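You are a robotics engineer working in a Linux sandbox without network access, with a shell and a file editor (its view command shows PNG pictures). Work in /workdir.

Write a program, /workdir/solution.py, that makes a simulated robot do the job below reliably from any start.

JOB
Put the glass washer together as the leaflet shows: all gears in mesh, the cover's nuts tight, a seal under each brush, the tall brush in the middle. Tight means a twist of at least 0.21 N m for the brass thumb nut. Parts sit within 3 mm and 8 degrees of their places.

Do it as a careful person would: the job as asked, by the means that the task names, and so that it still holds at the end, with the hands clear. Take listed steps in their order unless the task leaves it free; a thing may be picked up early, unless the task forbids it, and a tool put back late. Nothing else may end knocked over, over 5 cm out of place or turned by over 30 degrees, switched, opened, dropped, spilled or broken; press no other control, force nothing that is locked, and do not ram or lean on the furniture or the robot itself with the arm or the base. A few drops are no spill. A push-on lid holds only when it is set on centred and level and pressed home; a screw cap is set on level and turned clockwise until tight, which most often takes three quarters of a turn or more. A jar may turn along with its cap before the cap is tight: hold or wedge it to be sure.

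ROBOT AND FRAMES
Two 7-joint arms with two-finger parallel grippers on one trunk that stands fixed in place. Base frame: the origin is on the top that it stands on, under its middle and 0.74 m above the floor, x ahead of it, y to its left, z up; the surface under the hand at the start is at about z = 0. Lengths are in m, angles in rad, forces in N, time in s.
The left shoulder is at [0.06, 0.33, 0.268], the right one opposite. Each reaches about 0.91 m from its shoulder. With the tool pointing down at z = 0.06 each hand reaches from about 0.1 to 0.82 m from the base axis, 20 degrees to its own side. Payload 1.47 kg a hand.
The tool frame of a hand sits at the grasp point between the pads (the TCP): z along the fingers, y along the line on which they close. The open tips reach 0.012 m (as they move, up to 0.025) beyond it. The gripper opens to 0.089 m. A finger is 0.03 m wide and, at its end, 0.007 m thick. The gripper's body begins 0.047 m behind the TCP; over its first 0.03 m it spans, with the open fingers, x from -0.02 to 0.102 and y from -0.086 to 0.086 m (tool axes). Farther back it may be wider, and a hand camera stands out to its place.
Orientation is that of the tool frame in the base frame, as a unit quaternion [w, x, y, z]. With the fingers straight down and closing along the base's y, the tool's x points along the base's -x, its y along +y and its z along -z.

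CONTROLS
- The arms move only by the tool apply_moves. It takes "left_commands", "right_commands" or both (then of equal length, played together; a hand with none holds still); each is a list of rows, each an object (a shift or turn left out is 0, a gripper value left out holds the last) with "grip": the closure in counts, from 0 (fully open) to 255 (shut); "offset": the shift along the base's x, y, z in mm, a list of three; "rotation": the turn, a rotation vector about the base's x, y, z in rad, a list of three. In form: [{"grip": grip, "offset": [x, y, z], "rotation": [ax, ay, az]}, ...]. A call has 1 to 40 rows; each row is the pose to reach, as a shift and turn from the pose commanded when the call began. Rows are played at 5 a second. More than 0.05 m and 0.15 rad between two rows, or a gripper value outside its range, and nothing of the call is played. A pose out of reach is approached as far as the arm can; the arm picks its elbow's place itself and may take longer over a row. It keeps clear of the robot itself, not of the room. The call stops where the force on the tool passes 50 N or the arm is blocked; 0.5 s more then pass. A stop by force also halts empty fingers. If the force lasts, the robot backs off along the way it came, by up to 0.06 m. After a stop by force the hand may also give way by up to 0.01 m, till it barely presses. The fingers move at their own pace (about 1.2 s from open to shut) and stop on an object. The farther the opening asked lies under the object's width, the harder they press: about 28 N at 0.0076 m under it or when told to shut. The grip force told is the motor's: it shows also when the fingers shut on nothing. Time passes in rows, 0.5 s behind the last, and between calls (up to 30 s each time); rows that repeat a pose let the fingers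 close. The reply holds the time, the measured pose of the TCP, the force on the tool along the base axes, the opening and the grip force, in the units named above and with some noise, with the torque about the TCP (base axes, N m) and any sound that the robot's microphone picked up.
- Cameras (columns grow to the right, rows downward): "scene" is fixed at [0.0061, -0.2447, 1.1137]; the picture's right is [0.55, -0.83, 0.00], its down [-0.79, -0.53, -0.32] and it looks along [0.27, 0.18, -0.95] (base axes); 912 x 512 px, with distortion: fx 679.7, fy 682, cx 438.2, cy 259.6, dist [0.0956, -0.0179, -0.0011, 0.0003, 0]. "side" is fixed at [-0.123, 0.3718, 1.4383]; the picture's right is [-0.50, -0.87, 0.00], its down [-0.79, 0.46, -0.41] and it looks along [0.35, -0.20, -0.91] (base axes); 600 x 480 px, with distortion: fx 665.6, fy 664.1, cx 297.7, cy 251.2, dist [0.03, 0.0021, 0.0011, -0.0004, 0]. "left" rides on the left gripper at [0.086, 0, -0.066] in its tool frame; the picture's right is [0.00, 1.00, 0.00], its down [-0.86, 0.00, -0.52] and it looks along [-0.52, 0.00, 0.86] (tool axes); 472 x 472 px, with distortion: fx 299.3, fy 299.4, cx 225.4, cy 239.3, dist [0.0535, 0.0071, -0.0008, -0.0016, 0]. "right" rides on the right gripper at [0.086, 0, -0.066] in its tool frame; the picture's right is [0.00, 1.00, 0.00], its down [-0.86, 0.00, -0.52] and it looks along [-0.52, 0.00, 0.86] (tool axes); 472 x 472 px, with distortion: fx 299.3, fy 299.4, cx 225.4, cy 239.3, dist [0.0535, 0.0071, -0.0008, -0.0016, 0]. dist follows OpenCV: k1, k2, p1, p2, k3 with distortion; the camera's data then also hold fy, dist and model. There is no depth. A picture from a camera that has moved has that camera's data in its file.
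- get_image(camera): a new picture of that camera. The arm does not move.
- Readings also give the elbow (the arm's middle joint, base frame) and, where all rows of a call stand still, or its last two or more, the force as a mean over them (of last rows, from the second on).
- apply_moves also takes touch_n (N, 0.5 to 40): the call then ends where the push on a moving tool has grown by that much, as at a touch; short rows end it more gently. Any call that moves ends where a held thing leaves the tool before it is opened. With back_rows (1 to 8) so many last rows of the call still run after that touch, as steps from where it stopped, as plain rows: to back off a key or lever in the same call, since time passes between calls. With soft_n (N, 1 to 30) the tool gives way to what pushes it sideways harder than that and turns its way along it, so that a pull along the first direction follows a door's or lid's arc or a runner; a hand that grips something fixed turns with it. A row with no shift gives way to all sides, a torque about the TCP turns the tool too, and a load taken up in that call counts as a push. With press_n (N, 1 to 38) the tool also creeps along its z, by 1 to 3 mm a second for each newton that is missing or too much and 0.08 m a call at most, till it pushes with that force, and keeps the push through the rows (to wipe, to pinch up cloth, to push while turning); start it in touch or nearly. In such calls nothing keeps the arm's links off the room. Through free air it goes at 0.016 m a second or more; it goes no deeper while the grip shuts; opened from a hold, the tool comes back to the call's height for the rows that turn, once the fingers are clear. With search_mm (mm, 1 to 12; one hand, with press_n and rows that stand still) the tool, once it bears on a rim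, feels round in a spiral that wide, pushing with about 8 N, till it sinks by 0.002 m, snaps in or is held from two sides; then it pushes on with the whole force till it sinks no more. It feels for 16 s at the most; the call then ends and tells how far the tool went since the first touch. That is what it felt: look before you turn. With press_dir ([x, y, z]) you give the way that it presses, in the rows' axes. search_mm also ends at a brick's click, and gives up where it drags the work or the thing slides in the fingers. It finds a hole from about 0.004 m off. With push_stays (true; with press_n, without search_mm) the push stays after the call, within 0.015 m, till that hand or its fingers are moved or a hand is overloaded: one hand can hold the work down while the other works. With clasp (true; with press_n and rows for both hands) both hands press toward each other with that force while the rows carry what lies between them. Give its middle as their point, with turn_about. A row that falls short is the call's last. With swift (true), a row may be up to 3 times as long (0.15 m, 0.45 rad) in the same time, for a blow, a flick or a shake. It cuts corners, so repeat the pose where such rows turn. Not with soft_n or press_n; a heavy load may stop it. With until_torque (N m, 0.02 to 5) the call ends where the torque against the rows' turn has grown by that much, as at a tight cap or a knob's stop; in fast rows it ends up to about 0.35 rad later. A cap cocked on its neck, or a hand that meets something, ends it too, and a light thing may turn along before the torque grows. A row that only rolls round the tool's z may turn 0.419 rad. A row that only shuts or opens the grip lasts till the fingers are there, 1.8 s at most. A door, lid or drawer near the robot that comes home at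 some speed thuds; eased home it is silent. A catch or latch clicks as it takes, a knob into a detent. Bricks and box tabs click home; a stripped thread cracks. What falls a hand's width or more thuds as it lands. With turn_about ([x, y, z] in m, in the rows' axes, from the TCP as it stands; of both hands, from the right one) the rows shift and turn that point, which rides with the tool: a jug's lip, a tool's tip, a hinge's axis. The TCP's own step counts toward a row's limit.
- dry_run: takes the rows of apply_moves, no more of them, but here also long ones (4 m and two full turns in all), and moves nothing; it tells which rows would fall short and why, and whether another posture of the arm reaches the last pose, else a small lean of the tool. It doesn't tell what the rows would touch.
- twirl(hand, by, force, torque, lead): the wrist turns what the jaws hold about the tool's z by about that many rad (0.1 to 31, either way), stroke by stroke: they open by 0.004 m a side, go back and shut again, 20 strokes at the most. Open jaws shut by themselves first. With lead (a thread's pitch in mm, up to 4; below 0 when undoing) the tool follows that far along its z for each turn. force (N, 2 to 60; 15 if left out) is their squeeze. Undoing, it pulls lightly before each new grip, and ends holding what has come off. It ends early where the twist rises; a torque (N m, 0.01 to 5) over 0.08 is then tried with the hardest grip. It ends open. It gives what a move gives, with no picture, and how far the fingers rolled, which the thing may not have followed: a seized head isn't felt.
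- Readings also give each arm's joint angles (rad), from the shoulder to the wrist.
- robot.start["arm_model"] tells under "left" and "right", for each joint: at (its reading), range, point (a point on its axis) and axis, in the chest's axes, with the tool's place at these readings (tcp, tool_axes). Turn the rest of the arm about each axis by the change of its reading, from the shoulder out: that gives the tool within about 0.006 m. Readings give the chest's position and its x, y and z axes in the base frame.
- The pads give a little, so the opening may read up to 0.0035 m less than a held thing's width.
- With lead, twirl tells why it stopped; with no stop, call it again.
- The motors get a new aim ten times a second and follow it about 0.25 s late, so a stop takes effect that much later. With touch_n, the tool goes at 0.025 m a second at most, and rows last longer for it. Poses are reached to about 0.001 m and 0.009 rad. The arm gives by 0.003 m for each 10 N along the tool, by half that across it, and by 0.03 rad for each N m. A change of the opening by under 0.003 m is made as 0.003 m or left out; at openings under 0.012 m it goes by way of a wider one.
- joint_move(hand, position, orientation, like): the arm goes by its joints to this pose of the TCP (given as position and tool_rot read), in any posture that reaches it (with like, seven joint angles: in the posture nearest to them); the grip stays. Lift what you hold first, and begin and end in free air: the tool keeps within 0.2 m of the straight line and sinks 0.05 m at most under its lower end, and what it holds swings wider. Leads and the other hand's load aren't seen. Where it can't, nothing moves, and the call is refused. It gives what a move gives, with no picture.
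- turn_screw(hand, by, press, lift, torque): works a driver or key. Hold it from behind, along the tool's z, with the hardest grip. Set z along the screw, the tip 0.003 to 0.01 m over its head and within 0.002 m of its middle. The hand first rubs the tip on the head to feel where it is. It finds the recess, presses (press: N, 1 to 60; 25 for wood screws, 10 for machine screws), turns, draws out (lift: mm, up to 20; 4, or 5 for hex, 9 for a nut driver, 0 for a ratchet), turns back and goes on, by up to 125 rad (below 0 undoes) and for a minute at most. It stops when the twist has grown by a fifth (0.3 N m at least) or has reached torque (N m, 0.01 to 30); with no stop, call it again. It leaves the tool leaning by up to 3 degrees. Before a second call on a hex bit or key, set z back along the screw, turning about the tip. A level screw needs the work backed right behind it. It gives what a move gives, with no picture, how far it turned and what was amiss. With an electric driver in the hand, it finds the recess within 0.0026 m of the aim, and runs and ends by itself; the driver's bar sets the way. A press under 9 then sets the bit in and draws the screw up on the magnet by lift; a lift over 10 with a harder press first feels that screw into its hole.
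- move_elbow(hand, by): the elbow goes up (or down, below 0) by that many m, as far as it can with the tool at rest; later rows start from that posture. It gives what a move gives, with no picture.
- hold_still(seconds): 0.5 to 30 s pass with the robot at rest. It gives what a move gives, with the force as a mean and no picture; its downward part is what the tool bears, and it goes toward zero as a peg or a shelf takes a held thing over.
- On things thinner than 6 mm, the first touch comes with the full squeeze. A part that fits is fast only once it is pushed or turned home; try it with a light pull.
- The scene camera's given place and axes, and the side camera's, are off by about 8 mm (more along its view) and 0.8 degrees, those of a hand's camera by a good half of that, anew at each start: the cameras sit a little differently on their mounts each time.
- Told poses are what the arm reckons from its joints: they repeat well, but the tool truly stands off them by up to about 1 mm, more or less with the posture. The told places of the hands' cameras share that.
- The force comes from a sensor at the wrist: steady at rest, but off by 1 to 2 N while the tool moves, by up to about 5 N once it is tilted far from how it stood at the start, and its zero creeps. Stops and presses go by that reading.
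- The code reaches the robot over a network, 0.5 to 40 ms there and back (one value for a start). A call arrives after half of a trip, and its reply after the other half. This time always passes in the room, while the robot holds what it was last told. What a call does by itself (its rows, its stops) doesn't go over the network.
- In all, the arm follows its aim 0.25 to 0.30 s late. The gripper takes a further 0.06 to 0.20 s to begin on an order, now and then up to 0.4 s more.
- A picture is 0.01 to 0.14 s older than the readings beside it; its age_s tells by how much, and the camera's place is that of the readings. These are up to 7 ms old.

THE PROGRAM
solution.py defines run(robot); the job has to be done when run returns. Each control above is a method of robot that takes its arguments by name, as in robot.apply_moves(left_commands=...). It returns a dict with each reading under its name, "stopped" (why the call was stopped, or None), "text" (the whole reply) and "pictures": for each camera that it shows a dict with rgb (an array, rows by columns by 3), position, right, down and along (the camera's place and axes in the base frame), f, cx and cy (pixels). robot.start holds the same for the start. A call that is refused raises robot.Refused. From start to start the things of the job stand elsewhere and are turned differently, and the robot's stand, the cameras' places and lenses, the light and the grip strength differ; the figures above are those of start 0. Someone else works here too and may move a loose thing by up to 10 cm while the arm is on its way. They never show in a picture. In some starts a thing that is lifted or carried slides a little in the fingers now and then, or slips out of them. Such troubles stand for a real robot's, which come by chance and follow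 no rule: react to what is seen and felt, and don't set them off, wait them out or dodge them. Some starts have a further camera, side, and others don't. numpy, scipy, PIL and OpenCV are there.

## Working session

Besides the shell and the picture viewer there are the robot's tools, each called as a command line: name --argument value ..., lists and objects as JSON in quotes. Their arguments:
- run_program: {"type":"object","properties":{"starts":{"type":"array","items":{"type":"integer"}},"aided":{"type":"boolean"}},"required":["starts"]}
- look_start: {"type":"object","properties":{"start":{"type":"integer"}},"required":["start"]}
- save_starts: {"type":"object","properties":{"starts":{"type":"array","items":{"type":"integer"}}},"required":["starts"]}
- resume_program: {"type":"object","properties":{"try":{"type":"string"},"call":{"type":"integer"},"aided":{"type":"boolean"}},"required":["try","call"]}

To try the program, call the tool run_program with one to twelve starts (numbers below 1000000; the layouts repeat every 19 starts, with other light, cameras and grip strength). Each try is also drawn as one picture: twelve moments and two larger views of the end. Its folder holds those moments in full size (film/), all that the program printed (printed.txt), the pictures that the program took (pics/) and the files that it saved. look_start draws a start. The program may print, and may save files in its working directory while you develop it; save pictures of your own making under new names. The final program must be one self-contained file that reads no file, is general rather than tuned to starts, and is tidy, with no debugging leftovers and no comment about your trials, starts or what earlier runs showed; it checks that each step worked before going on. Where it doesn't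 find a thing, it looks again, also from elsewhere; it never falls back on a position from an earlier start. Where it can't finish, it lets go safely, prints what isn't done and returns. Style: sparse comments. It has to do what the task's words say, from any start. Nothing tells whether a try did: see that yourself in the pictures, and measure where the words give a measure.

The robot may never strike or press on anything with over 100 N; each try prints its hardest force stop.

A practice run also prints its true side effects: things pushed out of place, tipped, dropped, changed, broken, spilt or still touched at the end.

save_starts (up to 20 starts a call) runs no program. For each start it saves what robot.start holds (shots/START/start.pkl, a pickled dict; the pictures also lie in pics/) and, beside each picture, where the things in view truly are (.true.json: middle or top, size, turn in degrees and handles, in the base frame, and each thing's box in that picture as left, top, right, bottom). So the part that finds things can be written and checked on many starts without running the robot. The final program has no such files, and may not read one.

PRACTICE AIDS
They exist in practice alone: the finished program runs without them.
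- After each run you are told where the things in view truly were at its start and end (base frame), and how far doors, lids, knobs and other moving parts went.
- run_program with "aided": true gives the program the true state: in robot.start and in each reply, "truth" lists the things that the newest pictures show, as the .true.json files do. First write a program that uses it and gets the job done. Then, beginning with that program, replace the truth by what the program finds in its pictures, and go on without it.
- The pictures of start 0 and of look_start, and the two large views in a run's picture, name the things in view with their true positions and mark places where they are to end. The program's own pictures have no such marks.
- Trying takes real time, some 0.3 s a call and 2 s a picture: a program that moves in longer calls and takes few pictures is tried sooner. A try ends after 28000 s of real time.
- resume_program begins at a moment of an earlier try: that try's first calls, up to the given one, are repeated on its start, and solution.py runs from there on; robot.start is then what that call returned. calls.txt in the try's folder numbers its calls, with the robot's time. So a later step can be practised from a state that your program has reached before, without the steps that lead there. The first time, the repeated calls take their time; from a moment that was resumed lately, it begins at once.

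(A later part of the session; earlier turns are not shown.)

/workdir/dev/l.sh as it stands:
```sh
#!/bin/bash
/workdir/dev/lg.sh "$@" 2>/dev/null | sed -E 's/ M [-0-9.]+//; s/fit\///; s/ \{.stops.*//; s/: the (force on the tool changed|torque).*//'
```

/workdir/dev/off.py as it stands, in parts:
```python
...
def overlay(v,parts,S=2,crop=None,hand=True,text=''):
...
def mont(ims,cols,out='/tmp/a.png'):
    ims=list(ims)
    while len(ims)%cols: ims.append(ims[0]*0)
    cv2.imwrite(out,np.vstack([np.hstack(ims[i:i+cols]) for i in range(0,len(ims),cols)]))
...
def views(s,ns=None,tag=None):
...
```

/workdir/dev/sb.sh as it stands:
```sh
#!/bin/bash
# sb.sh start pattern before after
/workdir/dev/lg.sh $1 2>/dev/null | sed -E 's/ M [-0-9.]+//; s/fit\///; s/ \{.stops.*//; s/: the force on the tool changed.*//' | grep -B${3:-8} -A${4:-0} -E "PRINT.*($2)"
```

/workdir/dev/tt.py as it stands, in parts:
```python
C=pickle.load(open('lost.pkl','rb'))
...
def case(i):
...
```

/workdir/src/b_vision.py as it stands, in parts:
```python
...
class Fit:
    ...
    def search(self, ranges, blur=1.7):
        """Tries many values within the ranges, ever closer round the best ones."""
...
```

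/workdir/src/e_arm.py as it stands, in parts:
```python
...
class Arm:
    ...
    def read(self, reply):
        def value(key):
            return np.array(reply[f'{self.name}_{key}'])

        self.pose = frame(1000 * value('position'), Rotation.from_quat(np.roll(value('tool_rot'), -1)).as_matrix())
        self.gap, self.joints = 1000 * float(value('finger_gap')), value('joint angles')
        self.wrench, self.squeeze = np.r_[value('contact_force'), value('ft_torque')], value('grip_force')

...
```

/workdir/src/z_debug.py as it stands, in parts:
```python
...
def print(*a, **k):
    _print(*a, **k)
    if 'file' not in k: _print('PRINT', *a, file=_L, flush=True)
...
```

```bash
cd /workdir/dev; cat seals.py; cat lg.sh; for s in 118 120; do W=170 ./sb.sh $s 'pinion does not go' 24 0 | grep -E "HELD|lower"; done; W=170 ./sb.sh 116 'washer is not' 8 14;  W=170 ./sb.sh 118 'met something' 10 0
```

```text
import re
for d in sorted(glob.glob(f'/workdir/runs/{sys.argv[1]}*')):
    R=pickle.load(open(d+'/views.pkl','rb'));H={r['n']:r for r in R}
    C=[r for r in R if 'circle_base' in r['tag']]
    Br=[r for r in C if r['hand']=='left'][0]['parts'][0][1]
    L=open(d+'/log.txt').read().split('\n')
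    def vec(s): return np.array(s.split(),float)
    def row(l):
        m=re.search(r'\[(.*?)\] h(\S+)/(\S+) gap (\S+) g (\S+) F \[(.*?)\]',l);return vec(m[1]),float(m[2]),float(m[3]),float(m[4]),float(m[5]),vec(m[6])
    for i,l in enumerate(L):
        m=re.match(r'  MEASURE (\d+) shaft slack \S+ \[(.*?)\].*share (\S+)',l)
        if not m or H[int(m[1])]['load'][0]!='seal': continue
        n=int(m[1]);sh=vec(m[2]);hd=vec(re.search(r'\[(.*?)\]',[x for x in L[i-3:i] if 'HELD' in x][0])[1]);ld=H[n]['load'][1][:3,3]+hd
        j=next(k for k in range(i,len(L)) if 'put_on/grip' in L[k] or 'PRINT' in L[k])
        if 'PRINT' in L[j]: continue
        nom=carry(Br,[(*q,0) for q in PINS]);nom=nom[length(nom-sh).argmin()]
        p,h,ln,gap,g,F=row(L[j-1]);T=tool_pose(p,h,ln);c=carry(T,ld)
        p2=row(L[j])[0]
        k=next(k for k in range(j,len(L)) if 'bear_down' in L[k]);B=[]
        while 'bear_down' in L[k] or ('push_home [' in L[k] and row(L[k])[0][2]<172): B.append('%.1f/%.0f'%(row(L[k])[0][2],row(L[k])[5][2]));k+=1
        print(d[-2:],n,'h%.0f/%.0f'%(h,ln),'gap',gap,g,'held',hd[[0,2]].round(1),'off',((c-sh)@T[:3,:3])[:2].round(1),'nom',((c-nom)@T[:3,:3])[:2].round(1),'z %.1f'%p[2],'dz %.1f'%(p2[2]-p[2]),' '.join(B[:8]))
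#!/bin/bash
# lg.sh start from to : compact log
d=$(ls -d /workdir/runs/*_start$1 | tail -1); [ -d "$1" ] && d=$1
awk -v a=${2:-0} -v b=${3:-99999} '/^[0-9]/{n=$1} n>=a&&n<=b' $d/log.txt | grep -v ROUTE | sed -E 's/ q \[[^]]*\]//; s/ \([0-9]+\)//; s/put_on\///; s/ st 0 //; s/ +/ /g; s/\[ /[/g; s/stopped in row ([0-9]+) \((left|right) hand\)/STOP\1/' | cut -c1-${W:-170}
 HELD 62 pinion [0.03 -0. -6.29] [-0. 0. 5.] share 0.92
64 110.8 r insert/lower [220.9 -40.9 85.6] h-20.1/0.3 gap 42.8 g 25.2 F [-0.9 -0.3 0.6]STOP6
66 115.0 r insert/lower [219.4 -41.2 74.7] h-20.0/0.1 gap 42.8 g 25.3 F [0.1 0.2 1.3]STOP3
 HELD 69 pinion [0.01 -0.02 -0.05] [0. 0. -0.] share 0.90
71 120.7 r insert/lower [221.6 -41.1 86. ] h-20.0/-0.0 gap 42.8 g 25.4 F [-0.8 -0.3 0.7]STOP6
73 125.5 r insert/lower [220.3 -41. 74.7] h-19.9/0.2 gap 42.8 g 24.7 F [-0.4 0. 1. ]STOP3
 HELD 76 pinion [0.01 -0. -0.03] [-0. 0. 0.] share 0.92
78 131.3 r insert/lower [221.2 -41. 85.7] h-19.9/0.1 gap 42.8 g 25.3 F [-0.6 0.1 0.9]STOP6
80 136.1 r insert/lower [219.6 -41.5 74.5] h-19.9/0.1 gap 42.8 g 25.4 F [-0.2 0.3 1.1]STOP3
81 131.6 r insert/lower [336.6 62.5 83.5] h75.0/0.2 gap 42.9 g 25.5 F [0.1 -0.5 -0.4]STOP7
83 150.6 r insert/lower [335.6 61.5 74.2] h76.5/-0.3 gap 42.9 g 24.6 F [2.4 0.6 0.2]STOP3
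 HELD 86 pinion [0.01 -0.02 -0. ] [-0. 1. 1.] share 0.94
90 157.8 r insert/lower [336.3 62.4 84.6] h74.7/-0.4 gap 42.9 g 24.8 F [-0.1 -1.3 0.3]STOP6
92 162.0 r insert/lower [336. 61.5 74.3] h74.8/0.1 gap 42.9 g 25.0 F [-0.1 -0.9 0.9]STOP3
 HELD 95 pinion [0.01 -0.04 -0.07] [0. 1. -2.] share 0.86
97 167.7 r insert/lower [336.8 62.9 85.4] h74.7/0.0 gap 42.9 g 24.5 F [-0.3 -1.8 0.2]STOP6
99 172.1 r insert/lower [336.2 61.4 74.1] h74.7/0.3 gap 42.9 g 24.1 F [0.1 -1.2 0.5]STOP3
93 156.2 r fetch/take/lift/grip [245.7 -285.8 83.3] h2.9/-14.8 gap 14.0 g 27.2 F [0.3 0.3 0.3] 
94 157.9 r fetch/take/lift/rise [245.3 -286. 153.4] h2.9/-14.8 gap 14.0 g 27.7 F [0.6 0.5 -0.4] 
95 159.2 r insert/travel [245.3 -286.4 190.3] h2.9/-14.8 gap 14.0 g 27.4 F [0.3 0.4 -0.1] 
96 160.9 r insert/travel [272.1 15.5 188.5] h64.5/-14.7 gap 14.0 g 28.3 F [-0.1 0.2 -0.1] 
97 161.9 r insert/travel [272.6 14.9 188. ] h64.6/-14.9 gap 14.0 g 28.1 F [0.2 0.4 0.1] 
98 162.9 r insert [272.6 14.9 188.1] h64.6/-14.9 gap 14.0 g 27.8 F [0.2 0.2 0. ] 
 HELD 99 gear [0.11 0.06 -0.26] [0. 3. 1.] share 0.93
 MEASURE 99 base slack 1.5 [273.56 12.65 0. ] moved [0.63 -2.33] -1.37 share 0.44
PRINT Setback: the washer is not where it was
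100 164.3 r recover/let_go/set_down/travel [272.6 14.2 210.7] h64.6/-14.8 gap 14.0 g 28.4 F [0.3 0.2 0.3] 
101 166.5 r recover/let_go/set_down/travel [249.3 -381. 209.2] h-26.9/-15.0 gap 14.0 g 28.1 F [0.2 0.3 -0.3] 
102 167.7 r recover/let_go/set_down/travel [249.5 -380.5 122.8] h-26.9/-15.1 gap 14.0 g 27.7 F [0.3 0.6 -0.4] 
103 171.4 r recover/let_go/set_down/lower [249.5 -380.7 83.3] h-26.9/-15.0 gap 14.0 g 28.2 F [-0.1 0.5 1.2]STOP16
104 172.6 r recover/let_go/grip [249.5 -380.7 83.2] h-26.9/-15.0 gap 23.6 g 0.2 F [0.5 0.4 0.2] 
105 174.4 r recover/let_go/rise [249.6 -380.8 193. ] h-26.9/-14.9 gap 23.6 g 0.1 F [0.2 0.3 0. ] 
106 176.6 r recover/track_washer/overview/use/park/travel [389.2 -330.7 230.1] h-0.2/-0.0 gap 23.6 g 0.1 F [0. -0.3 0. ] 
107 179.0 l recover/track_washer/overview/travel [292.8 14.7 284.5] h0.2/9.9 gap 30.0 g 0.1 F [0.1 0.3 -0.1] 
108 180.6 l recover/track_washer/overview/travel [293. 15.1 284.7] h-0.1/9.9 gap 88.8 g 0.1 F [0.3 0. 0. ] 
109 181.6 l recover/track_washer/overview [293. 15.1 284.7] h-0.1/9.9 gap 88.8 g 0.0 F [0.6 0. 0. ] 
 MEASURE 110 base slack 1.5 [273.06 15.47 0. ] moved [0.28 0.27] 0.01 share 0.98
111 183.0 l recover/survey/overview/travel [289.8 93.1 274.6] h0.1/-0.0 gap 88.8 g 0.1 F [0.4 -0.3 0.4] 
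112 184.1 l recover/survey/overview [289.8 92. 274.8] h0.1/-0.1 gap 88.8 g 0.1 F [0.2 0.1 0.1] 
 STOCK None ta(481,-373,5) sh(470,-173,5) sh(248,307,5) sh(248,215,5) sh(209,431,5) ge(336,-281,5) ge(331,-188,5) ge(240,-193,5) co(408,307,5) nu(477,-301,5) nu(474,-245,
561 813.4 r push_home [347.3 45.2 173.4] h62.0/0.1 gap 16.8 g 0.0 F [0.1 1.3 -0.2] 
 PLAN right seal [338.68 -458.33 5. ] [18.77 55. 15. ]
562 814.8 r fetch/take/travel [346.9 45.9 190.2] h62.0/0.0 gap 16.8 g 0.1 F [0.4 1.1 0.2] 
563 817.3 r fetch/take/travel [337.3 -459.9 189.4] h55.1/15.1 gap 16.8 g 0.0 F [0.5 1.6 -0.6] 
564 818.7 r fetch/take/travel [336.6 -459.8 72.4] h55.2/15.1 gap 33.6 g 0.0 F [0.6 1.8 -0.3] 
565 819.7 r fetch/take [336.7 -459.9 72.9] h55.2/15.0 gap 33.6 g 0.1 F [0.4 1.6 -0.3] 
 MEASURE 566 seal slack 6 [337.13 -456.31 5. ] moved [-1.55 2.02] -0.00 share 0.82
 MEASURE 566 seal slack 18 [337.13 -456.32 5. ] moved [-1.54 2.01] -0.00 share 0.82
567 820.5 r fetch/take/settle [335.9 -457.8 67.2] h55.2/15.0 gap 33.6 g 0.0 F [0.5 1.5 -0.2] 
568 822.6 r fetch/take/lower [336. -457.4 40.6] h55.2/15.1 gap 33.6 g 0.1 F [0.3 1.4 -0.5]STOP7
PRINT Setback: the hand met something at the seal
```

```bash
cd /workdir/dev; export OMP_NUM_THREADS=1 OPENBLAS_NUM_THREADS=1; cat > cock.py <<'E'
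import re,glob,sys
import numpy as np
np.set_printoptions(precision=1,suppress=True)
tot=0
for d in sorted(sum([glob.glob(f'/workdir/runs/{a}*') for a in sys.argv[1:]],[])):
    L=open(d+'/log.txt').read().split('\n')
    def vec(s): return np.array(s.split(),float)
    def row(l):
        m=re.search(r'\[(.*?)\] h(\S+)/(\S+) gap (\S+) g (\S+) F \[(.*?)\]',l);return vec(m[1]),float(m[2]),float(m[3]),float(m[4]),float(m[5]),vec(m[6])
    for i,l in enumerate(L):
        if 'push_home/reach_over/grip' in l:
            k=i+1;B=[];tot+=1
            while 'bear_down' in L[k] or ('push_home [' in L[k] and row(L[k])[0][2]<172): B.append((row(L[k]),'bear_down' not in L[k]));k+=1
            if any(b[1] for b in B) or max(b[0][5][2] for b in B)>25:
                p0=row(l)[0]
                print(d[-12:],l.split()[0],'h',row(l)[1],' '.join(('D' if dr else '')+'%.1f/%.0f'%(r[0][2],r[5][2]) for r,dr in B))
print(tot)
E
python cock.py 021 022 024; ./py 024 < seals.py | cut -c1-170
```

```text
/021_start73 363 h 0.1 169.7/0 166.9/2 166.0/5 165.3/9 164.9/13 165.7/20 D161.7/10 160.6/13
/021_start73 546 h 29.9 169.7/0 167.3/0 166.4/5 165.4/8 164.9/12 165.0/18 D162.0/13 161.3/15 160.2/16
022_start106 544 h 45.4 169.7/-0 166.7/1 164.6/3 162.8/6 161.9/7 159.5/9 D171.9/0
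/022_start78 350 h 69.6 170.1/-0 167.9/2 167.2/4 166.4/8 166.4/15 D163.1/8 161.2/9 160.3/11
024_start120 483 h 72.4 170.6/0 167.1/0 167.0/5 166.4/7 165.8/10 165.5/13 166.2/18 D166.5/15 166.4/21 D166.5/20 166.4/24 166.4/28 D166.5/27 166.4/32 D166.4/30 159.2/2
024_start120 598 h 62.3 169.5/0 168.1/2 166.7/5 165.2/5 165.2/11 164.7/14 164.3/17 164.0/21 163.6/26 164.3/28 163.2/30 162.7/31 159.6/30
024_start121 372 h 34.7 169.7/0 167.5/0 166.4/4 165.5/7 165.1/10 164.9/15 D162.3/10 160.6/11
180
12 338 h69/-0 gap 22.2 3.5 held [-0.  -0.2] off [-0.8  0.6] nom [-1.1 -0. ] z 159.0 dz -1.1 169.2/1 167.1/1 165.6/4 164.4/8 162.8/10 159.8/11
12 376 h63/-0 gap 21.1 3.2 held [0.  0.2] off [-0.5 -0.4] nom [-0.8 -0.8] z 160.1 dz -1.4 169.9/0 167.3/2 166.4/6 165.0/8 164.4/12 163.1/13 163.0/17 160.1/16
12 413 h48/0 gap 21.1 2.3 held [0.  0.2] off [ 1.  -0.1] nom [ 0.2 -0.2] z 159.6 dz -0.1 170.1/0 167.0/1 165.2/3 164.3/7 163.0/10 160.1/10
12 462 h64/-0 gap 23.0 5.2 held [ 0.  -0.1] off [0.3 0.4] nom [0.2 0.1] z 158.9 dz -0.1 169.7/0 167.4/0 165.9/4 165.0/8 163.1/9 161.7/12 159.9/12
12 499 h59/15 gap 21.1 2.0 held [-0.1  0.4] off [34.   0.4] nom [34.4  0.1] z 164.1 dz -0.1 169.5/0 167.5/1 166.2/5 165.4/8 165.0/11 162.2/13 161.7/16 159.1/15
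13 335 h59/-0 gap 23.6 5.0 held [-0. -0.] off [0.6 0.1] nom [0.2 0.4] z 159.0 dz -0.9 168.8/0 166.8/0 164.8/3 164.0/6 162.4/8 159.1/7
13 371 h54/0 gap 21.1 2.2 held [0.  0.2] off [ 1.  -0.3] nom [ 0.2 -0.2] z 159.5 dz 0.0 169.4/0 166.9/1 166.1/4 164.9/6 163.2/8 163.1/12 160.2/12
13 409 h70/0 gap 23.2 4.1 held [0.  0.3] off [ 1.  -0.3] nom [0.6 0.1] z 159.1 dz -0.3 169.5/0 166.8/1 166.4/4 164.9/6 164.9/11 162.9/13 162.9/15 161.2/16
13 452 h55/0 gap 23.6 4.3 held [ 0.  -0.2] off [ 0.2 -0.3] nom [-0.  -0.1] z 158.8 dz -0.9 169.3/0 166.7/0 165.9/3 164.9/6 162.8/7 162.8/11 159.8/10
13 489 h79/15 gap 21.7 2.2 held [-0.1  0.4] off [34.3 -0.6] nom [34.6 -0.7] z 162.2 dz 0.0 169.7/0 167.2/1 165.0/3 163.5/4 162.8/8 160.0/7
14 370 h58/-0 gap 22.9 4.3 held [-0.   0.2] off [0.3 0.3] nom [-0.4 -0.3] z 159.1 dz -0.1 169.3/0 167.3/2 166.5/5 165.4/7 164.2/12 163.1/16 161.9/18 159.8/17
14 415 h68/-0 gap 21.1 2.1 held [-0.   0.2] off [-0.  -0.1] nom [-0.3 -0.2] z 159.6 dz -0.1 170.2/0 167.3/1 165.4/4 164.7/6 163.1/10 159.8/8
14 449 h68/-0 gap 21.5 2.7 held [-0.   0.3] off [-0.4  0.1] nom [-0.9  0.2] z 159.2 dz 0.0 169.6/0 167.2/0 166.0/4 165.3/7 163.2/9 162.0/12 159.8/12
14 486 h54/-0 gap 21.1 3.6 held [-0.   0.2] off [-0.  -0.3] nom [-0.1 -0.2] z 159.6 dz -0.1 169.7/0 167.0/1 166.6/4 165.3/7 164.5/10 163.1/13 162.1/13 159.3/13
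14 525 h78/15 gap 21.1 2.8 held [ 0.2 -0.6] off [34.8 -0. ] nom [35.2 -0.5] z 162.2 dz -1.0 169.6/0 167.7/0 165.2/3 163.8/5 162.9/8 159.8/9
15 345 h53/-0 gap 23.2 6.5 held [-0.  0.] off [-0.9 -0.2] nom [-2.6 -0.3] z 158.9 dz -0.1 169.8/1 167.0/2 165.2/5 163.8/6 161.4/8 160.1/8
15 381 h43/-0 gap 21.5 2.8 held [-0.  -0.1] off [-0.  0.] nom [-1.5 -0.2] z 159.8 dz -0.1 170.3/1 167.0/2 165.9/5 163.9/7 162.6/10 160.0/10
15 414 h58/-0 gap 22.0 4.2 held [-0.   0.2] off [-0.5 -0.1] nom [-2.   0.2] z 159.2 dz -0.2 170.3/1 167.1/2 166.2/5 164.9/8 163.3/10 162.8/14 160.9/14 159.9/16
15 453 h48/0 gap 21.3 3.5 held [-0. -0.] off [-0.2 -0. ] nom [ 0.2 -0.3] z 159.7 dz -0.1 170.4/1 167.1/2 166.5/5 165.2/7 163.6/10 163.2/15 161.3/14 159.6/13
15 512 h73/15 gap 20.8 2.1 held [-0.   0.1] off [34.1 -0.2] nom [34.5 -0.8] z 161.5 dz -0.1 169.9/1 166.9/2 166.4/6 165.1/9 163.4/10 162.9/14 161.0/15 159.6/14
16 361 h45/-0 gap 21.6 2.9 held [-0.   0.5] off [-0.3 -0.6] nom [-0.8 -0.1] z 160.1 dz -0.1 169.9/0 167.3/1 166.2/4 165.5/7 163.8/10 163.3/14 162.8/16 159.5/15
16 402 h65/-0 gap 21.2 2.8 held [-0.  0.] off [-0.3  0. ] nom [-1.   0.6] z 160.0 dz -0.1 170.1/0 167.1/0 165.7/3 164.9/7 163.1/8 162.1/12 159.8/11
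16 439 h80/-0 gap 21.2 3.6 held [-0.  0.] off [0.4 0.3] nom [-0.   0.5] z 159.4 dz -0.7 170.0/0 167.1/0 165.1/3 163.7/6 162.2/8 159.7/9
16 475 h45/0 gap 22.8 5.7 held [-0.  -0.1] off [ 0.8 -0. ] nom [0.3 0. ] z 159.2 dz -1.3 170.0/-0 167.0/-0 165.7/4 165.1/8 161.6/8 160.8/10
16 514 h65/15 gap 20.4 2.4 held [-0.1  0.6] off [33.8  0.5] nom [33.6  1.1] z 162.7 dz -1.1 169.6/0 167.0/0 165.0/3 163.5/4 161.8/7 159.4/7
17 341 h60/0 gap 21.5 5.7 held [-0.   0.2] off [ 0.8 -0.1] nom [-0.   0.2] z 159.5 dz -0.3 169.7/0 167.6/0 166.6/4 164.8/6 162.8/8 162.1/12 160.2/12
17 378 h50/0 gap 20.7 2.7 held [0.  0.4] off [-0.3  0.3] nom [-1.5  0.5] z 159.8 dz 0.0 169.9/0 166.8/0 165.6/2 163.4/4 161.4/6 159.6/6
17 412 h20/0 gap 22.6 4.5 held [0.  0.2] off [0.5 0.2] nom [0.6 0.5] z 159.5 dz -0.1 170.0/-0 167.6/0 165.5/3 163.8/6 162.8/7 160.3/9
17 464 h50/0 gap 20.4 2.9 held [0. 0.] off [-0.5  0.1] nom [-0.7  0.5] z 159.3 dz -0.1 170.0/0 167.1/0 165.8/3 164.5/5 162.9/7 162.3/10 159.8/10
17 502 h50/15 gap 21.1 3.3 held [-0.   0.1] off [34.9  0.1] nom [35.2 -0. ] z 162.7 dz -0.1 170.1/-0 167.0/-0 166.2/4 165.3/6 164.4/10 162.9/11 162.8/15 159.6/15
18 395 h67/-0 gap 23.2 6.0 held [ 0.  -0.1] off [0.4 0. ] nom [-0.4 -1. ] z 159.4 dz -0.4 169.2/0 167.5/1 166.6/5 164.6/7 163.7/11 162.7/14 160.0/16
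18 441 h62/-0 gap 23.2 5.6 held [-0.  -0.1] off [ 0.1 -0.1] nom [-1.6 -0.6] z 159.4 dz -0.4 170.0/0 167.9/1 165.4/3 163.4/5 162.0/6 159.5/8
18 485 h77/-0 gap 22.8 6.7 held [ 0.  -0.1] off [0.5 0.3] nom [-0.1 -0. ] z 159.4 dz -0.5 169.6/0 167.8/2 165.7/4 163.8/7 162.8/9 160.4/9
18 530 h62/-0 gap 21.1 4.3 held [-0.  1.] off [0.3 0.2] nom [-0.1 -0.3] z 160.8 dz -0.9 169.7/0 167.7/2 166.7/5 165.7/8 163.6/10 162.3/13 160.4/12
18 595 h77/-0 gap 23.9 6.3 held [-0.   0.3] off [-0.7  0.1] nom [-0.8 -0.3] z 159.4 dz -0.1 169.7/0 167.6/2 166.6/5 164.8/8 163.7/12 163.1/13 161.0/13 159.8/14
19 338 h60/0 gap 20.5 3.5 held [-0.   0.2] off [0.8 0.3] nom [1.1 0.6] z 159.4 dz -0.4 169.8/-0 166.3/-0 165.2/2 162.9/4 161.6/6 158.8/6
19 374 h46/-0 gap 20.5 3.1 held [-0.   1.6] off [-0.  0.] nom [0.7 0. ] z 160.3 dz -0.1 169.7/0 167.3/-0 165.5/3 164.4/6 163.0/9 160.4/10
19 409 h90/-0 gap 23.2 6.0 held [-0.   0.2] off [-0.4 -0.2] nom [-0.4 -0.2] z 159.5 dz -0.1 169.7/-0 166.4/-0 165.5/3 164.0/6 162.3/8 161.9/12 159.9/13
19 447 h40/0 gap 21.2 3.2 held [-0.   0.2] off [ 0.5 -0.1] nom [1.  0.1] z 158.4 dz -0.2 168.6/-0 167.0/-1 166.1/3 164.3/7 163.2/10 162.0/14 160.8/15
19 485 h15/15 gap 22.8 5.9 held [-0.3  1.1] off [33.7  0.3] nom [34.5  0.3] z 162.4 dz -0.2 169.3/-0 166.7/-0 165.9/4 164.5/6 164.1/11 161.9/14 161.8/17 159.7/15
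20 404 h77/0 gap 19.8 6.4 held [-0.  -0.1] off [-0.1  0.1] nom [-0.8 -0.1] z 159.8 dz -1.3 168.9/0 167.3/1 165.3/4 163.5/5 162.0/8 159.7/8
20 439 h62/0 gap 22.0 4.6 held [-0.   0.4] off [ 0.  -0.1] nom [-1.5  0.1] z 159.3 dz -0.1 170.1/-0 167.3/1 166.6/4 165.2/6 163.7/9 163.0/12 162.6/15 159.5/16
20 477 h72/0 gap 20.5 3.5 held [-0.   0.2] off [ 0.7 -0. ] nom [0.7 0.4] z 159.4 dz -0.1 170.6/0 167.1/0 167.0/5 166.4/7 165.8/10 165.5/13 166.2/18 166.5/15
20 592 h62/-0 gap 21.7 3.7 held [-0.   0.1] off [ 2.4 -0.3] nom [0.6 0. ] z 160.8 dz -2.0 169.5/0 168.1/2 166.7/5 165.2/5 165.2/11 164.7/14 164.3/17 164.0/21
21 366 h35/0 gap 21.6 3.6 held [0.  0.4] off [ 0.7 -0.2] nom [ 0.6 -0.3] z 159.2 dz -0.1 169.7/0 167.5/0 166.4/4 165.5/7 165.1/10 164.9/15 162.3/10 160.6/11
21 404 h65/0 gap 23.1 6.5 held [-0.   0.1] off [1.2 0. ] nom [1. 0.] z 158.9 dz 0.0 170.3/0 167.2/0 165.3/3 163.7/6 162.6/8 160.3/8
21 438 h74/0 gap 21.3 4.1 held [-0. -0.] off [0.2 0.5] nom [0.2 0.5] z 159.6 dz -1.1 169.4/0 167.4/2 166.3/4 165.1/7 164.2/10 163.1/12 163.0/16 159.3/15
21 477 h55/0 gap 24.0 7.6 held [-0.  -0.1] off [0.5 0.2] nom [0.  0.2] z 157.9 dz -0.8 169.6/0 166.7/1 166.2/5 165.0/8 163.9/9 163.0/14 162.3/16 159.4/17
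21 517 h60/15 gap 21.6 3.3 held [-0.1  0.3] off [34.8  0.2] nom [34.9  0.3] z 161.2 dz -0.1 170.4/-0 167.2/0 166.1/4 165.4/7 165.0/11 159.6/6
22 369 h54/0 gap 22.8 4.6 held [-0.   0.3] off [0.4 0.1] nom [-0.2  0.4] z 159.6 dz -0.1 170.2/-0 166.8/-0 165.7/2 164.6/5 162.8/7 159.9/8
22 405 h44/-0 gap 21.7 4.1 held [-0.   0.4] off [ 0. -0.] nom [-1.2  0.4] z 159.2 dz 0.0 169.7/0 167.0/0 165.5/3 164.3/5 163.0/8 160.5/10
22 439 h59/0 gap 21.3 3.5 held [-0.   0.5] off [ 0.5 -0.3] nom [ 0.5 -0.4] z 159.7 dz -1.0 169.1/0 166.9/2 165.1/4 164.8/7 163.1/9 161.8/13 159.9/13
22 476 h49/-0 gap 23.2 6.5 held [-0.   0.6] off [-0.8  0.1] nom [-0.6  0.2] z 159.1 dz -0.1 169.4/-0 167.5/0 165.6/3 164.1/7 162.4/8 160.3/9
22 513 h44/15 gap 21.3 3.8 held [-0. -0.] off [34.2 -0.1] nom [34.7 -0. ] z 162.2 dz -0.1 169.9/0 167.0/1 166.5/5 165.3/7 164.0/10 162.9/15 160.5/14
23 366 h62/-0 gap 21.6 3.3 held [0.  0.4] off [-0.7  0.1] nom [-1.6 -0. ] z 159.1 dz 0.0 170.0/-0 167.1/0 166.4/4 165.2/8 164.5/10 162.9/12 162.7/15 159.9/15
23 405 h57/0 gap 21.2 2.9 held [ 0. -0.] off [0.9 0.2] nom [-0.2  0.6] z 159.7 dz 0.0 170.0/-0 167.0/0 165.4/2 164.3/5 162.9/8 159.8/7
23 439 h72/-0 gap 22.4 4.8 held [ 0.  -0.7] off [-0.2  0. ] nom [-0.7 -0. ] z 158.9 dz -0.1 170.4/-0 167.3/0 166.4/4 165.0/6 163.9/9 163.4/12 163.4/15 159.8/15
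23 479 h57/0 gap 24.0 9.2 held [ 0.  -0.6] off [0.4 0.3] nom [-0.2  0.5] z 158.6 dz -0.9 169.8/0 167.3/1 167.1/4 165.2/6 165.0/10 163.5/10 163.2/15 163.0/18
23 520 h82/15 gap 20.8 3.6 held [ 0.2 -0.6] off [34.7  0. ] nom [34.7 -0.1] z 161.9 dz -1.1 169.4/0 167.2/0 166.9/4 165.6/6 165.3/10 164.3/13 163.2/14 163.1/16
```

```bash
cd /workdir; diff -rq src src_v5; cat dev/e dev/py; cat dev/off.py; cat dev/tt.py; cat dev/xdrop.py dev/xa.py; cd dev; W=150 ./sb.sh 114 'brush slipped' 12 0
```

```text
#!/bin/bash
cd /workdir/dev; f=_e$$.py; (echo "from ed import *"; cat) > $f; python $f; rm $f
#!/bin/bash
# py < script : runs a script with off.py loaded
cd /workdir/dev; export OMP_NUM_THREADS=1 OPENBLAS_NUM_THREADS=1
f=/workdir/dev/_t$$.py; (echo "from off import *; import off"; cat) > $f; python $f "$@"; rm $f
# offline helpers: loads src into this namespace
import glob,json,pickle,sys,time
for f in sorted(glob.glob('/workdir/src/[a-y]_*.py')): exec(compile(open(f).read(),f,'exec'))
np.set_printoptions(precision=2,suppress=True,linewidth=190)
LOGS={int(f.split('start')[1].split('/')[0]):f for f in sorted(glob.glob('/workdir/runs/00[89]_start*/log.pkl'))}
def load(f,tag=None,h=None,mount=MOUNT):
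    out=[]
    for t,hh,p,r in pickle.load(open(f,'rb')):
        if (tag is None or t in tag.split()) and h in(None,hh):
            v=View(p,1000*np.array(r[hh+'_position']),1000*r[hh+'_finger_gap'],mount);v.tag=t;v.hand=hh;out.append(v)
    return out
NAMES={'glass washer base':BASE,'gear cover':COVER,'orange drive pinion':PINION,'white brush gear':GEAR,'shaft seal':SEAL,'short brush':SHORT_BRUSH}
def truth(s):
    D={}
    for f in glob.glob(f'/workdir/shots/{s%19}/pics/*.true.json'):
        j=json.load(open(f)); j=j['things'] if isinstance(j,dict) else j
        for t in j:
            c=np.array(t['centre'])*1000;k=NAMES[t['name']]
            D[tuple(c.round())]=Part(k,upright(c[0],c[1],0 if k is BASE else 5*(c[2]-k.height/2>2.5),t['yaw']))
    return list(D.values())
def tw(M):
    D=inverse(MOUNT)@M;return np.r_[D[:3,3],1000*turn_between(np.eye(4),D)]
def overlay(v,parts,S=2,crop=None,hand=True,text=''):
    im=cv2.resize(np.clip(v.rgb[:,:,::-1],0,255).astype(np.uint8),None,fx=S,fy=S,interpolation=cv2.INTER_CUBIC)
    L=v.layers(parts)
    for pcs,pose in [(p.kind.pieces,p.pose) for p in parts]+hand*[(finger_pieces(v.gap),v.tool)]:
        z=pose[2,3]
        for pc,X,p,n in v.outlines(pcs,inverse(v.camera)@pose,z,L):
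            l=z+pc.level;free=(sample(L,p+2*n,np.inf)<l-.05)&(sample(L,p-1.5*n,np.inf)<l+.05)
            for q in p[free]: cv2.circle(im,tuple(int(a) for a in (q+.5)*S),int(S>3),(255,0,255) if pc.contrast else (255,255,0),-1)
    if crop is not None:
        c=v.project(np.array([crop[0]],float))[0]*S;im=cv2.getRectSubPix(im,(crop[1],)*2,tuple(float(a) for a in np.clip(c,0,472*S-1)))
    im=im[::-1,::-1].copy();cv2.putText(im,text,(4,16),0,.55,(0,255,255),2);return im
def mont(ims,cols,out='/tmp/a.png'):
    ims=list(ims)
    while len(ims)%cols: ims.append(ims[0]*0)
    cv2.imwrite(out,np.vstack([np.hstack(ims[i:i+cols]) for i in range(0,len(ims),cols)]))
def fulltruth(s):
    T=truth(s);P=[p for p in T if p.kind is PINION][0];b=[p for p in T if p.kind is SHORT_BRUSH and p.position[0]>380][0]
    a=azimuth(b.position-P.position)-azimuth([140,194.5]);u=toward(a-90)
    return T+[Part(NUT,frame(b.position+u*d)) for d in(72,128)]+[Part(TALL_BRUSH,frame(b.position+u*200))]
try: MOUNTS=pickle.load(open('/workdir/dev/mounts.pkl','rb'))
except Exception: pass
KINDS={k.name:k for k in (BASE,PINION,GEAR,COVER,NUT,SEAL,SHORT_BRUSH,TALL_BRUSH)}
def _part(p): return p and Part(KINDS[p[0]],p[1])
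def rundir(s): return s if isinstance(s,str) else sorted(glob.glob(f'/workdir/runs/*_start{s}'))[-1]
def views(s,ns=None,tag=None):
    d=rundir(s);out={}
    fs=sorted((f[:-4] for f in glob.glob(d+'/pics/*.png') if '/000_' not in f and f.endswith(('left.png','right.png'))),key=lambda f:int(f.split('/')[-1].split('_')[0]))
    R=pickle.load(open(d+'/views.pkl','rb'))
    for f,r in zip(fs[-len(R):],R):
        if (ns is not None and r['n'] not in ns) or (tag and tag not in r['tag']): continue
        try: p=json.load(open(f+'.json'))
        except FileNotFoundError: print('no',f);continue
        p['rgb']=cv2.imread(f+'.png')[:,:,::-1]
        v=View(p,r['position'],r['gap'],r['mount']);v.n=r['n'];v.tag=r['tag'];v.hand=r['hand'];v.r=r
        v.parts=[_part(q) for q in r['parts']];v.load=_part(r['load']);v.fitted=[_part(q) for q in r['fitted']];v.trays=r['trays'];out[v.n]=v
    return out
C=pickle.load(open('lost.pkl','rb'))
NM={'cover':'gear cover','gear':'white brush gear','nut':'brass thumb nut','seal':'shaft seal','short brush':'short brush','tall brush':'tall brush'}
def case(i):
    if i==25:
        V=views('/workdir/runs/022_start84');ns=sorted(n for n in V if 'survey' in V[n].tag and n>181)[:18]
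        return COVER,[V[n] for n in ns],V[ns[-1]].parts,[(np.array([400,210,51]),20)]
    k,s,ns,P=C[i];d=f'/workdir/runs/023_start{s}';V=views(d,tag='overview');TR=pickle.load(open(d+'/truth.pkl','rb'))
    j=[t[1] for t in TR].index(ns);others=V[ns[-1]].parts
    T=[(1000*np.array(t['centre']),t.get('tilt',0)) for t in TR[j][2] if t['name']==NM[k]]
    T=[t for t in T if all(length(t[0][:2]-p.position[:2])>8 for p in others if p.kind.name==k)]
    return KINDS[k],[V[n] for n in ns],others,T

# experiment: drops in mid-carry
_rng = np.random.default_rng(int(time.time() * 1000) % 100000)
def _drop_swing(arm, joints, fraction):
    n = int(np.clip(abs(joints - arm.joints).max() / .13, 8, 16))
    s = (1 - np.cos(np.linspace(0, np.pi, n + 1)[1:])) / 2
    poses = arm.chain(arm.joints + s[:, None] * (joints - arm.joints))[0]
    k = int(fraction * n); poses = poses[:k + 4]
    rows = [{'offset': (p - arm.aim)[:3, 3].tolist(), 'rotation': turn_between(arm.aim, p).tolist()} for p in poses]
    rows[k]['grip'] = 255 * (1 - (arm.load.kind.width + 7) / WIDE)
    _log('DROP', arm.load.kind.name, fraction, (poses[k] @ arm.load.pose)[:3, 3])
    name = arm.load.kind.name; arm.load = None
    if not arm.command('apply_moves', **{f'{arm.name}_commands': rows}, swift=True): arm.aim = poses[-1]
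    raise Trouble('dropped ' + name)
_swing = Arm.swing; _D = {'on': None}
def _sw(arm, joints, goal, splits=2):
    if arm.load and _D['on'] is not None:
        f = _D['on']; _D['on'] = None; _drop_swing(arm, joints, f)
    _swing(arm, joints, goal, splits)
Arm.swing = _sw
_TR = []
def _run(robot):
    job = Job(robot); b = job.bench
    gi = robot.get_image
    for step, arm in product((job.duck, job.park), job.arms): job.persist(step, arm)
    job.persist(job.get_bearings)
    job.to_do = leaflet(b.base)
    mode = int(abs(b.base.position[0]) / 7) % 3
    plan = [[PINION, 0, GEAR, GEAR, 0, GEAR, 0, GEAR, 0, GEAR, 0, 0, COVER, COVER, COVER],
            [0] * 6 + [COVER, 0, NUT, NUT, NUT, NUT, SEAL, SEAL, SEAL, SEAL],
            [0] * 7 + [NUT, SEAL, SHORT_BRUSH, SHORT_BRUSH, TALL_BRUSH, SHORT_BRUSH]][mode]
    for kind in plan:
        try:
            if not kind:
                seat = job.to_do.pop(0); job.fit(seat); continue
            seat = [s for s in job.to_do if s.kind is kind][0]
            if not any(p.kind is kind for p in b.loose): continue
            arm = job.fetch(seat); _D['on'] = _rng.uniform(0, .9)
            job.insert(arm, seat)
        except Trouble as t:
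            _log('T', t)
            if 'dropped' not in str(t):
                job.let_go(); continue
            x, y, _ = job.busy.pose[:3, 3]; job.let_go(); m = b.missing(kind); vs = []
            for st in ((y + 60, 330, 10), (y - 60, 330, 10), (y, 420, 25)):
                try: vs.append(job.overview(*st)); job.take_stock(vs)
                except Trouble as t: _log('T', t)
            tr = robot.get_image(camera='scene').get('truth'); _S['n'] += 1
            _TR.append((kind.name, [v.n for v in vs], tr)); pickle.dump(_TR, open('truth.pkl', 'wb'))
            _log('RESULT', kind.name, 'found' if b.missing(kind) < m else 'LOST', [v.n for v in vs])
    job.park(job.busy)
 PLAN left short brush [219.61 415.42 5. ] [1.88 30. -15. ]
602 899.4 l fetch/take/travel [325.8 89.5 249.7] h-97.1/-15.3 gap 29.6 g 0.1 F [-0.1 -0.5 1. ] 
603 901.6 l fetch/take/travel [219.8 416. 248.4] h30.2/-14.9 gap 29.6 g 0.0 F [0. -0.8 0.8] 
604 902.8 l fetch/take/travel [219.4 415.3 172.8] h30.2/-15.0 gap 33.7 g 0.1 F [-0.3 -1. 0.6] 
605 903.9 l fetch/take [219.6 415.3 173.6] h30.2/-14.9 gap 33.7 g 0.0 F [-0.2 -0.9 1. ] 
 MEASURE 606 short brush slack 6 [219.23 416.26 5. ] moved [-0.38 0.84] -0.00 share 0.84
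 MEASURE 606 short brush slack 18 [219.23 416.26 5. ] moved [-0.38 0.84] -0.00 share 0.84
607 904.8 l fetch/take/settle [219.4 416.4 168.7] h30.2/-15.0 gap 33.7 g 0.0 F [0.1 -0.8 0.8] 
608 907.2 l fetch/take/lower [219.4 416.2 124.2] h30.2/-14.9 gap 33.7 g 0.1 F [-0.2 -0.8 0.8] 
609 908.8 l fetch/take/lift/grip [219.4 416.2 124.2] h30.2/-14.9 gap 21.8 g 28.5 F [-0.2 -0.9 0.8] 
610 910.5 l fetch/take/lift/rise [219. 416.2 194.6] h30.2/-14.9 gap 21.8 g 27.4 F [0.1 -0.9 0.2] 
611 912.3 l insert/travel [281.7 327.6 233.5] h5.7/-14.9 gap 0.0 g 23.3 F [0.6 -1.2 2. ]stopped (left hand): the held thing left the tool;
PRINT Setback: the short brush slipped out of the hand
```

```bash
cd /workdir/dev; W=200 ./l.sh 114 611 900 | grep -E "PRINT|STOCK|MEASURE.*brush|lift/grip" | uniq | head -50; ./py <<'E'
V=views(114,tag='overview');ns=[n for n in V if n>611][:6]
mont([overlay(V[n],V[n].parts,S=1,text=str(n)) for n in ns],3)
E
```

```text
PRINT Setback: the short brush slipped out of the hand
 STOCK None ta(458,-393,5) sh(276,434,5)
 MEASURE 624 short brush slack 6 [278.63 442.29 5. ] moved [2.03 7.37] -0.00 share 0.44
 MEASURE 624 short brush slack 18 [283.57 445.81 5. ] moved [6.97 10.89] -0.00 share 0.41
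PRINT Setback: the short brush is not where it was seen
 STOCK None ta(458,-393,5)
PRINT Setback: no short brush is in sight
 STOCK None ta(458,-393,5)
 STOCK None ta(458,-393,5) sh(277,460,5)
 MEASURE 747 short brush slack 6 [282.79 455.96 5. ] moved [5.43 -5.03] 0.00 share 0.39
 MEASURE 747 short brush slack 18 [284.24 451.77 5. ] moved [6.88 -9.21] 0.00 share 0.51
750 1095.0 l fetch/take/lift/grip [284.4 451.7 121.4] h30.0/-0.2 gap 0.0 g 22.3 F [0.2 -0.5 1.2] 
PRINT Setback: the fingers missed the short brush
 STOCK None ta(458,-393,5)
PRINT Setback: no short brush is in sight
 STOCK None ta(458,-393,5)
PRINT Setback: no short brush is in sight
 STOCK None ta(458,-393,5)
 STOCK None ta(458,-393,5) sh(275,460,5)
 MEASURE 886 short brush slack 6 [279.76 462.75 5. ] moved [4.48 2. ] 0.00 share 0.37
 MEASURE 886 short brush slack 18 [283.63 452.37 5. ] moved [8.35 -8.38] 0.00 share 0.46
PRINT Setback: the short brush is not where it was seen
PRINT Not done: short brush, tall brush
PRINT sim 1277 s, real 2903 s, cpu 162 s
```

View /tmp/a.png

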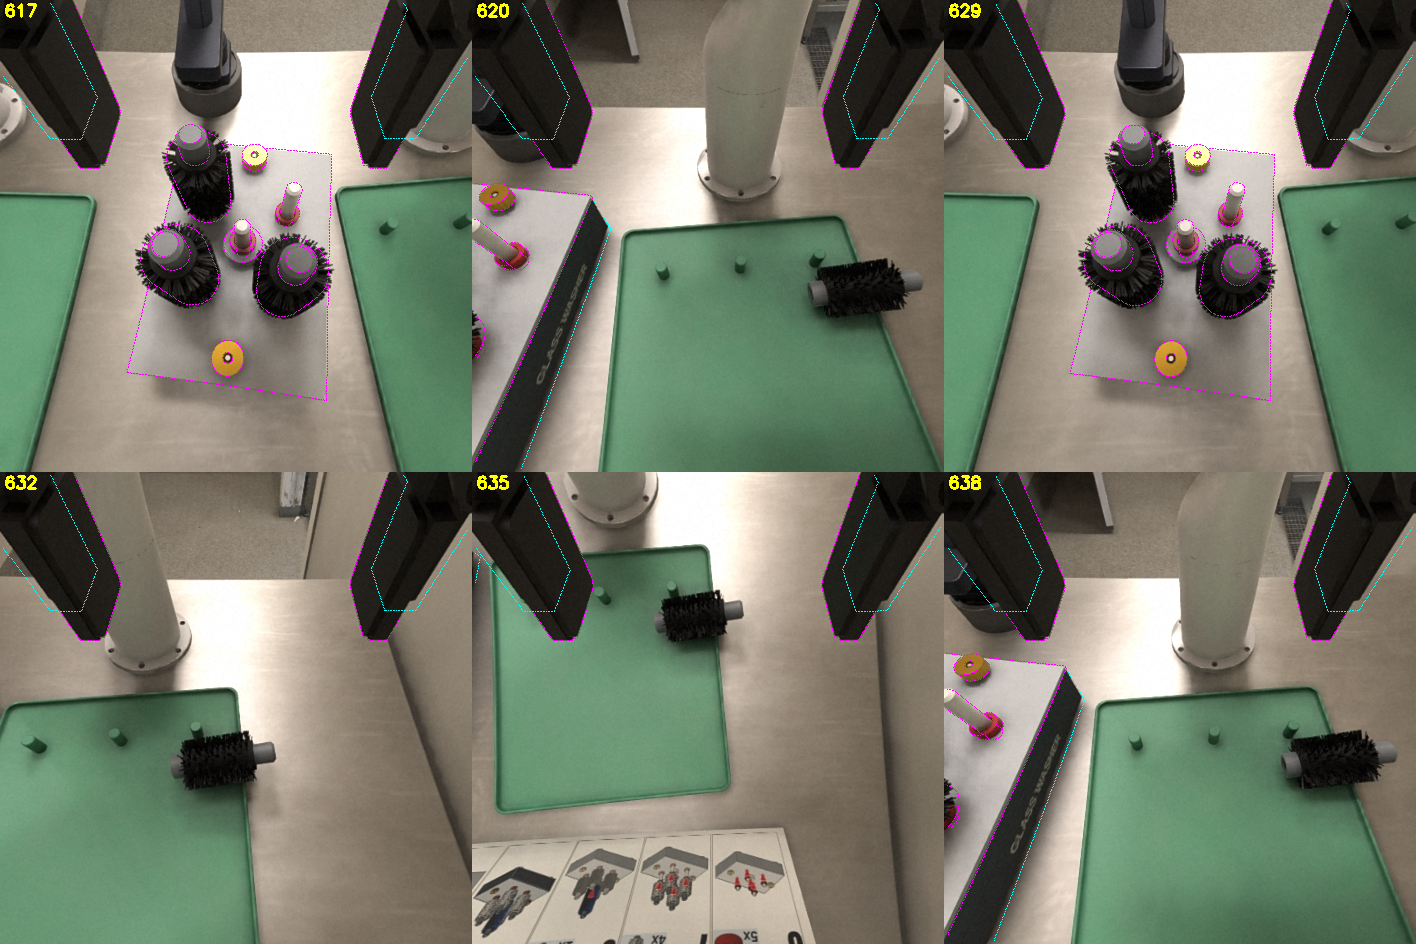

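```bash
cd /workdir/dev; cat ed.py; cat tt.py - <<'E' | ./py
for i in range(26):
    k,V,O,T=case(i);print(i,k.name,C[i][1] if i<25 else 84,[(t[0].round(),t[1]) for t in T])
ims=[]
for i in (6,7,8):
    k,V,O,T=case(i)
    ims+=[overlay(v,[],S=1,hand=False,text=str(i)) for v in V]
mont(ims,3)
E
```

```text
def sub(f,*pairs):
    f='/workdir/src/'+f if '/' not in f else f
    s=open(f).read()
    for a,b in zip(pairs[::2],pairs[1::2]):
        assert a in s,a
        s=s.replace(a,b)
    open(f,'w').write(s)
def between(f,a,b,new):
    f='/workdir/src/'+f if '/' not in f else f
    s=open(f).read();i=s.index(a);j=s.index(b,i) if b else len(s)
    open(f,'w').write(s[:i]+new+s[j:])
0 cover 0 [(array([389., 266.,  23.]), 0)]
1 cover 3 [(array([455., 166.,  84.]), 34)]
2 cover 4 [(array([377., 179.,  55.]), 15)]
3 cover 9 [(array([412., 361.,  23.]), 0)]
4 cover 11 [(array([432., 214.,  62.]), 18)]
5 cover 16 [(array([ 493., -139.,   46.]), 25)]
6 gear 9 [(array([ 276., -355.,   20.]), 110)]
7 gear 9 [(array([254., -68.,  23.]), 105), (array([287., -36.,  22.]), 106), (array([ 276., -355.,   20.]), 110)]
8 gear 16 [(array([ 292., -557.,   50.]), 17), (array([ 386., -123.,  103.]), 30)]
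9 nut 1 []
10 nut 3 []
11 nut 4 []
12 nut 11 []
13 seal 0 [(array([316., -52.,   5.]), 180)]
14 seal 0 [(array([ 448., -359.,   10.]), 180), (array([316., -52.,   5.]), 180)]
15 seal 0 [(array([ 370., -103.,   12.]), 90), (array([ 448., -359.,   10.]), 180), (array([316., -52.,   5.]), 180)]
16 seal 1 [(array([ 369., -107.,   11.]), 134)]
17 seal 11 [(array([ 433., -125.,   18.]), 57)]
18 short brush 6 [(array([493.,  28.,  32.]), 103)]
19 short brush 6 [(array([289., 196., 118.]), 50), (array([493.,  28.,  32.]), 103)]
20 short brush 8 [(array([452.,  -4.,  25.]), 90)]
21 short brush 12 [(array([374.,  36., 128.]), 0)]
22 short brush 12 [(array([222., 247.,  27.]), 88), (array([374.,  36., 128.]), 0)]
23 tall brush 2 []
24 tall brush 8 []
25 cover 84 [(array([400, 210,  51]), 20)]
```

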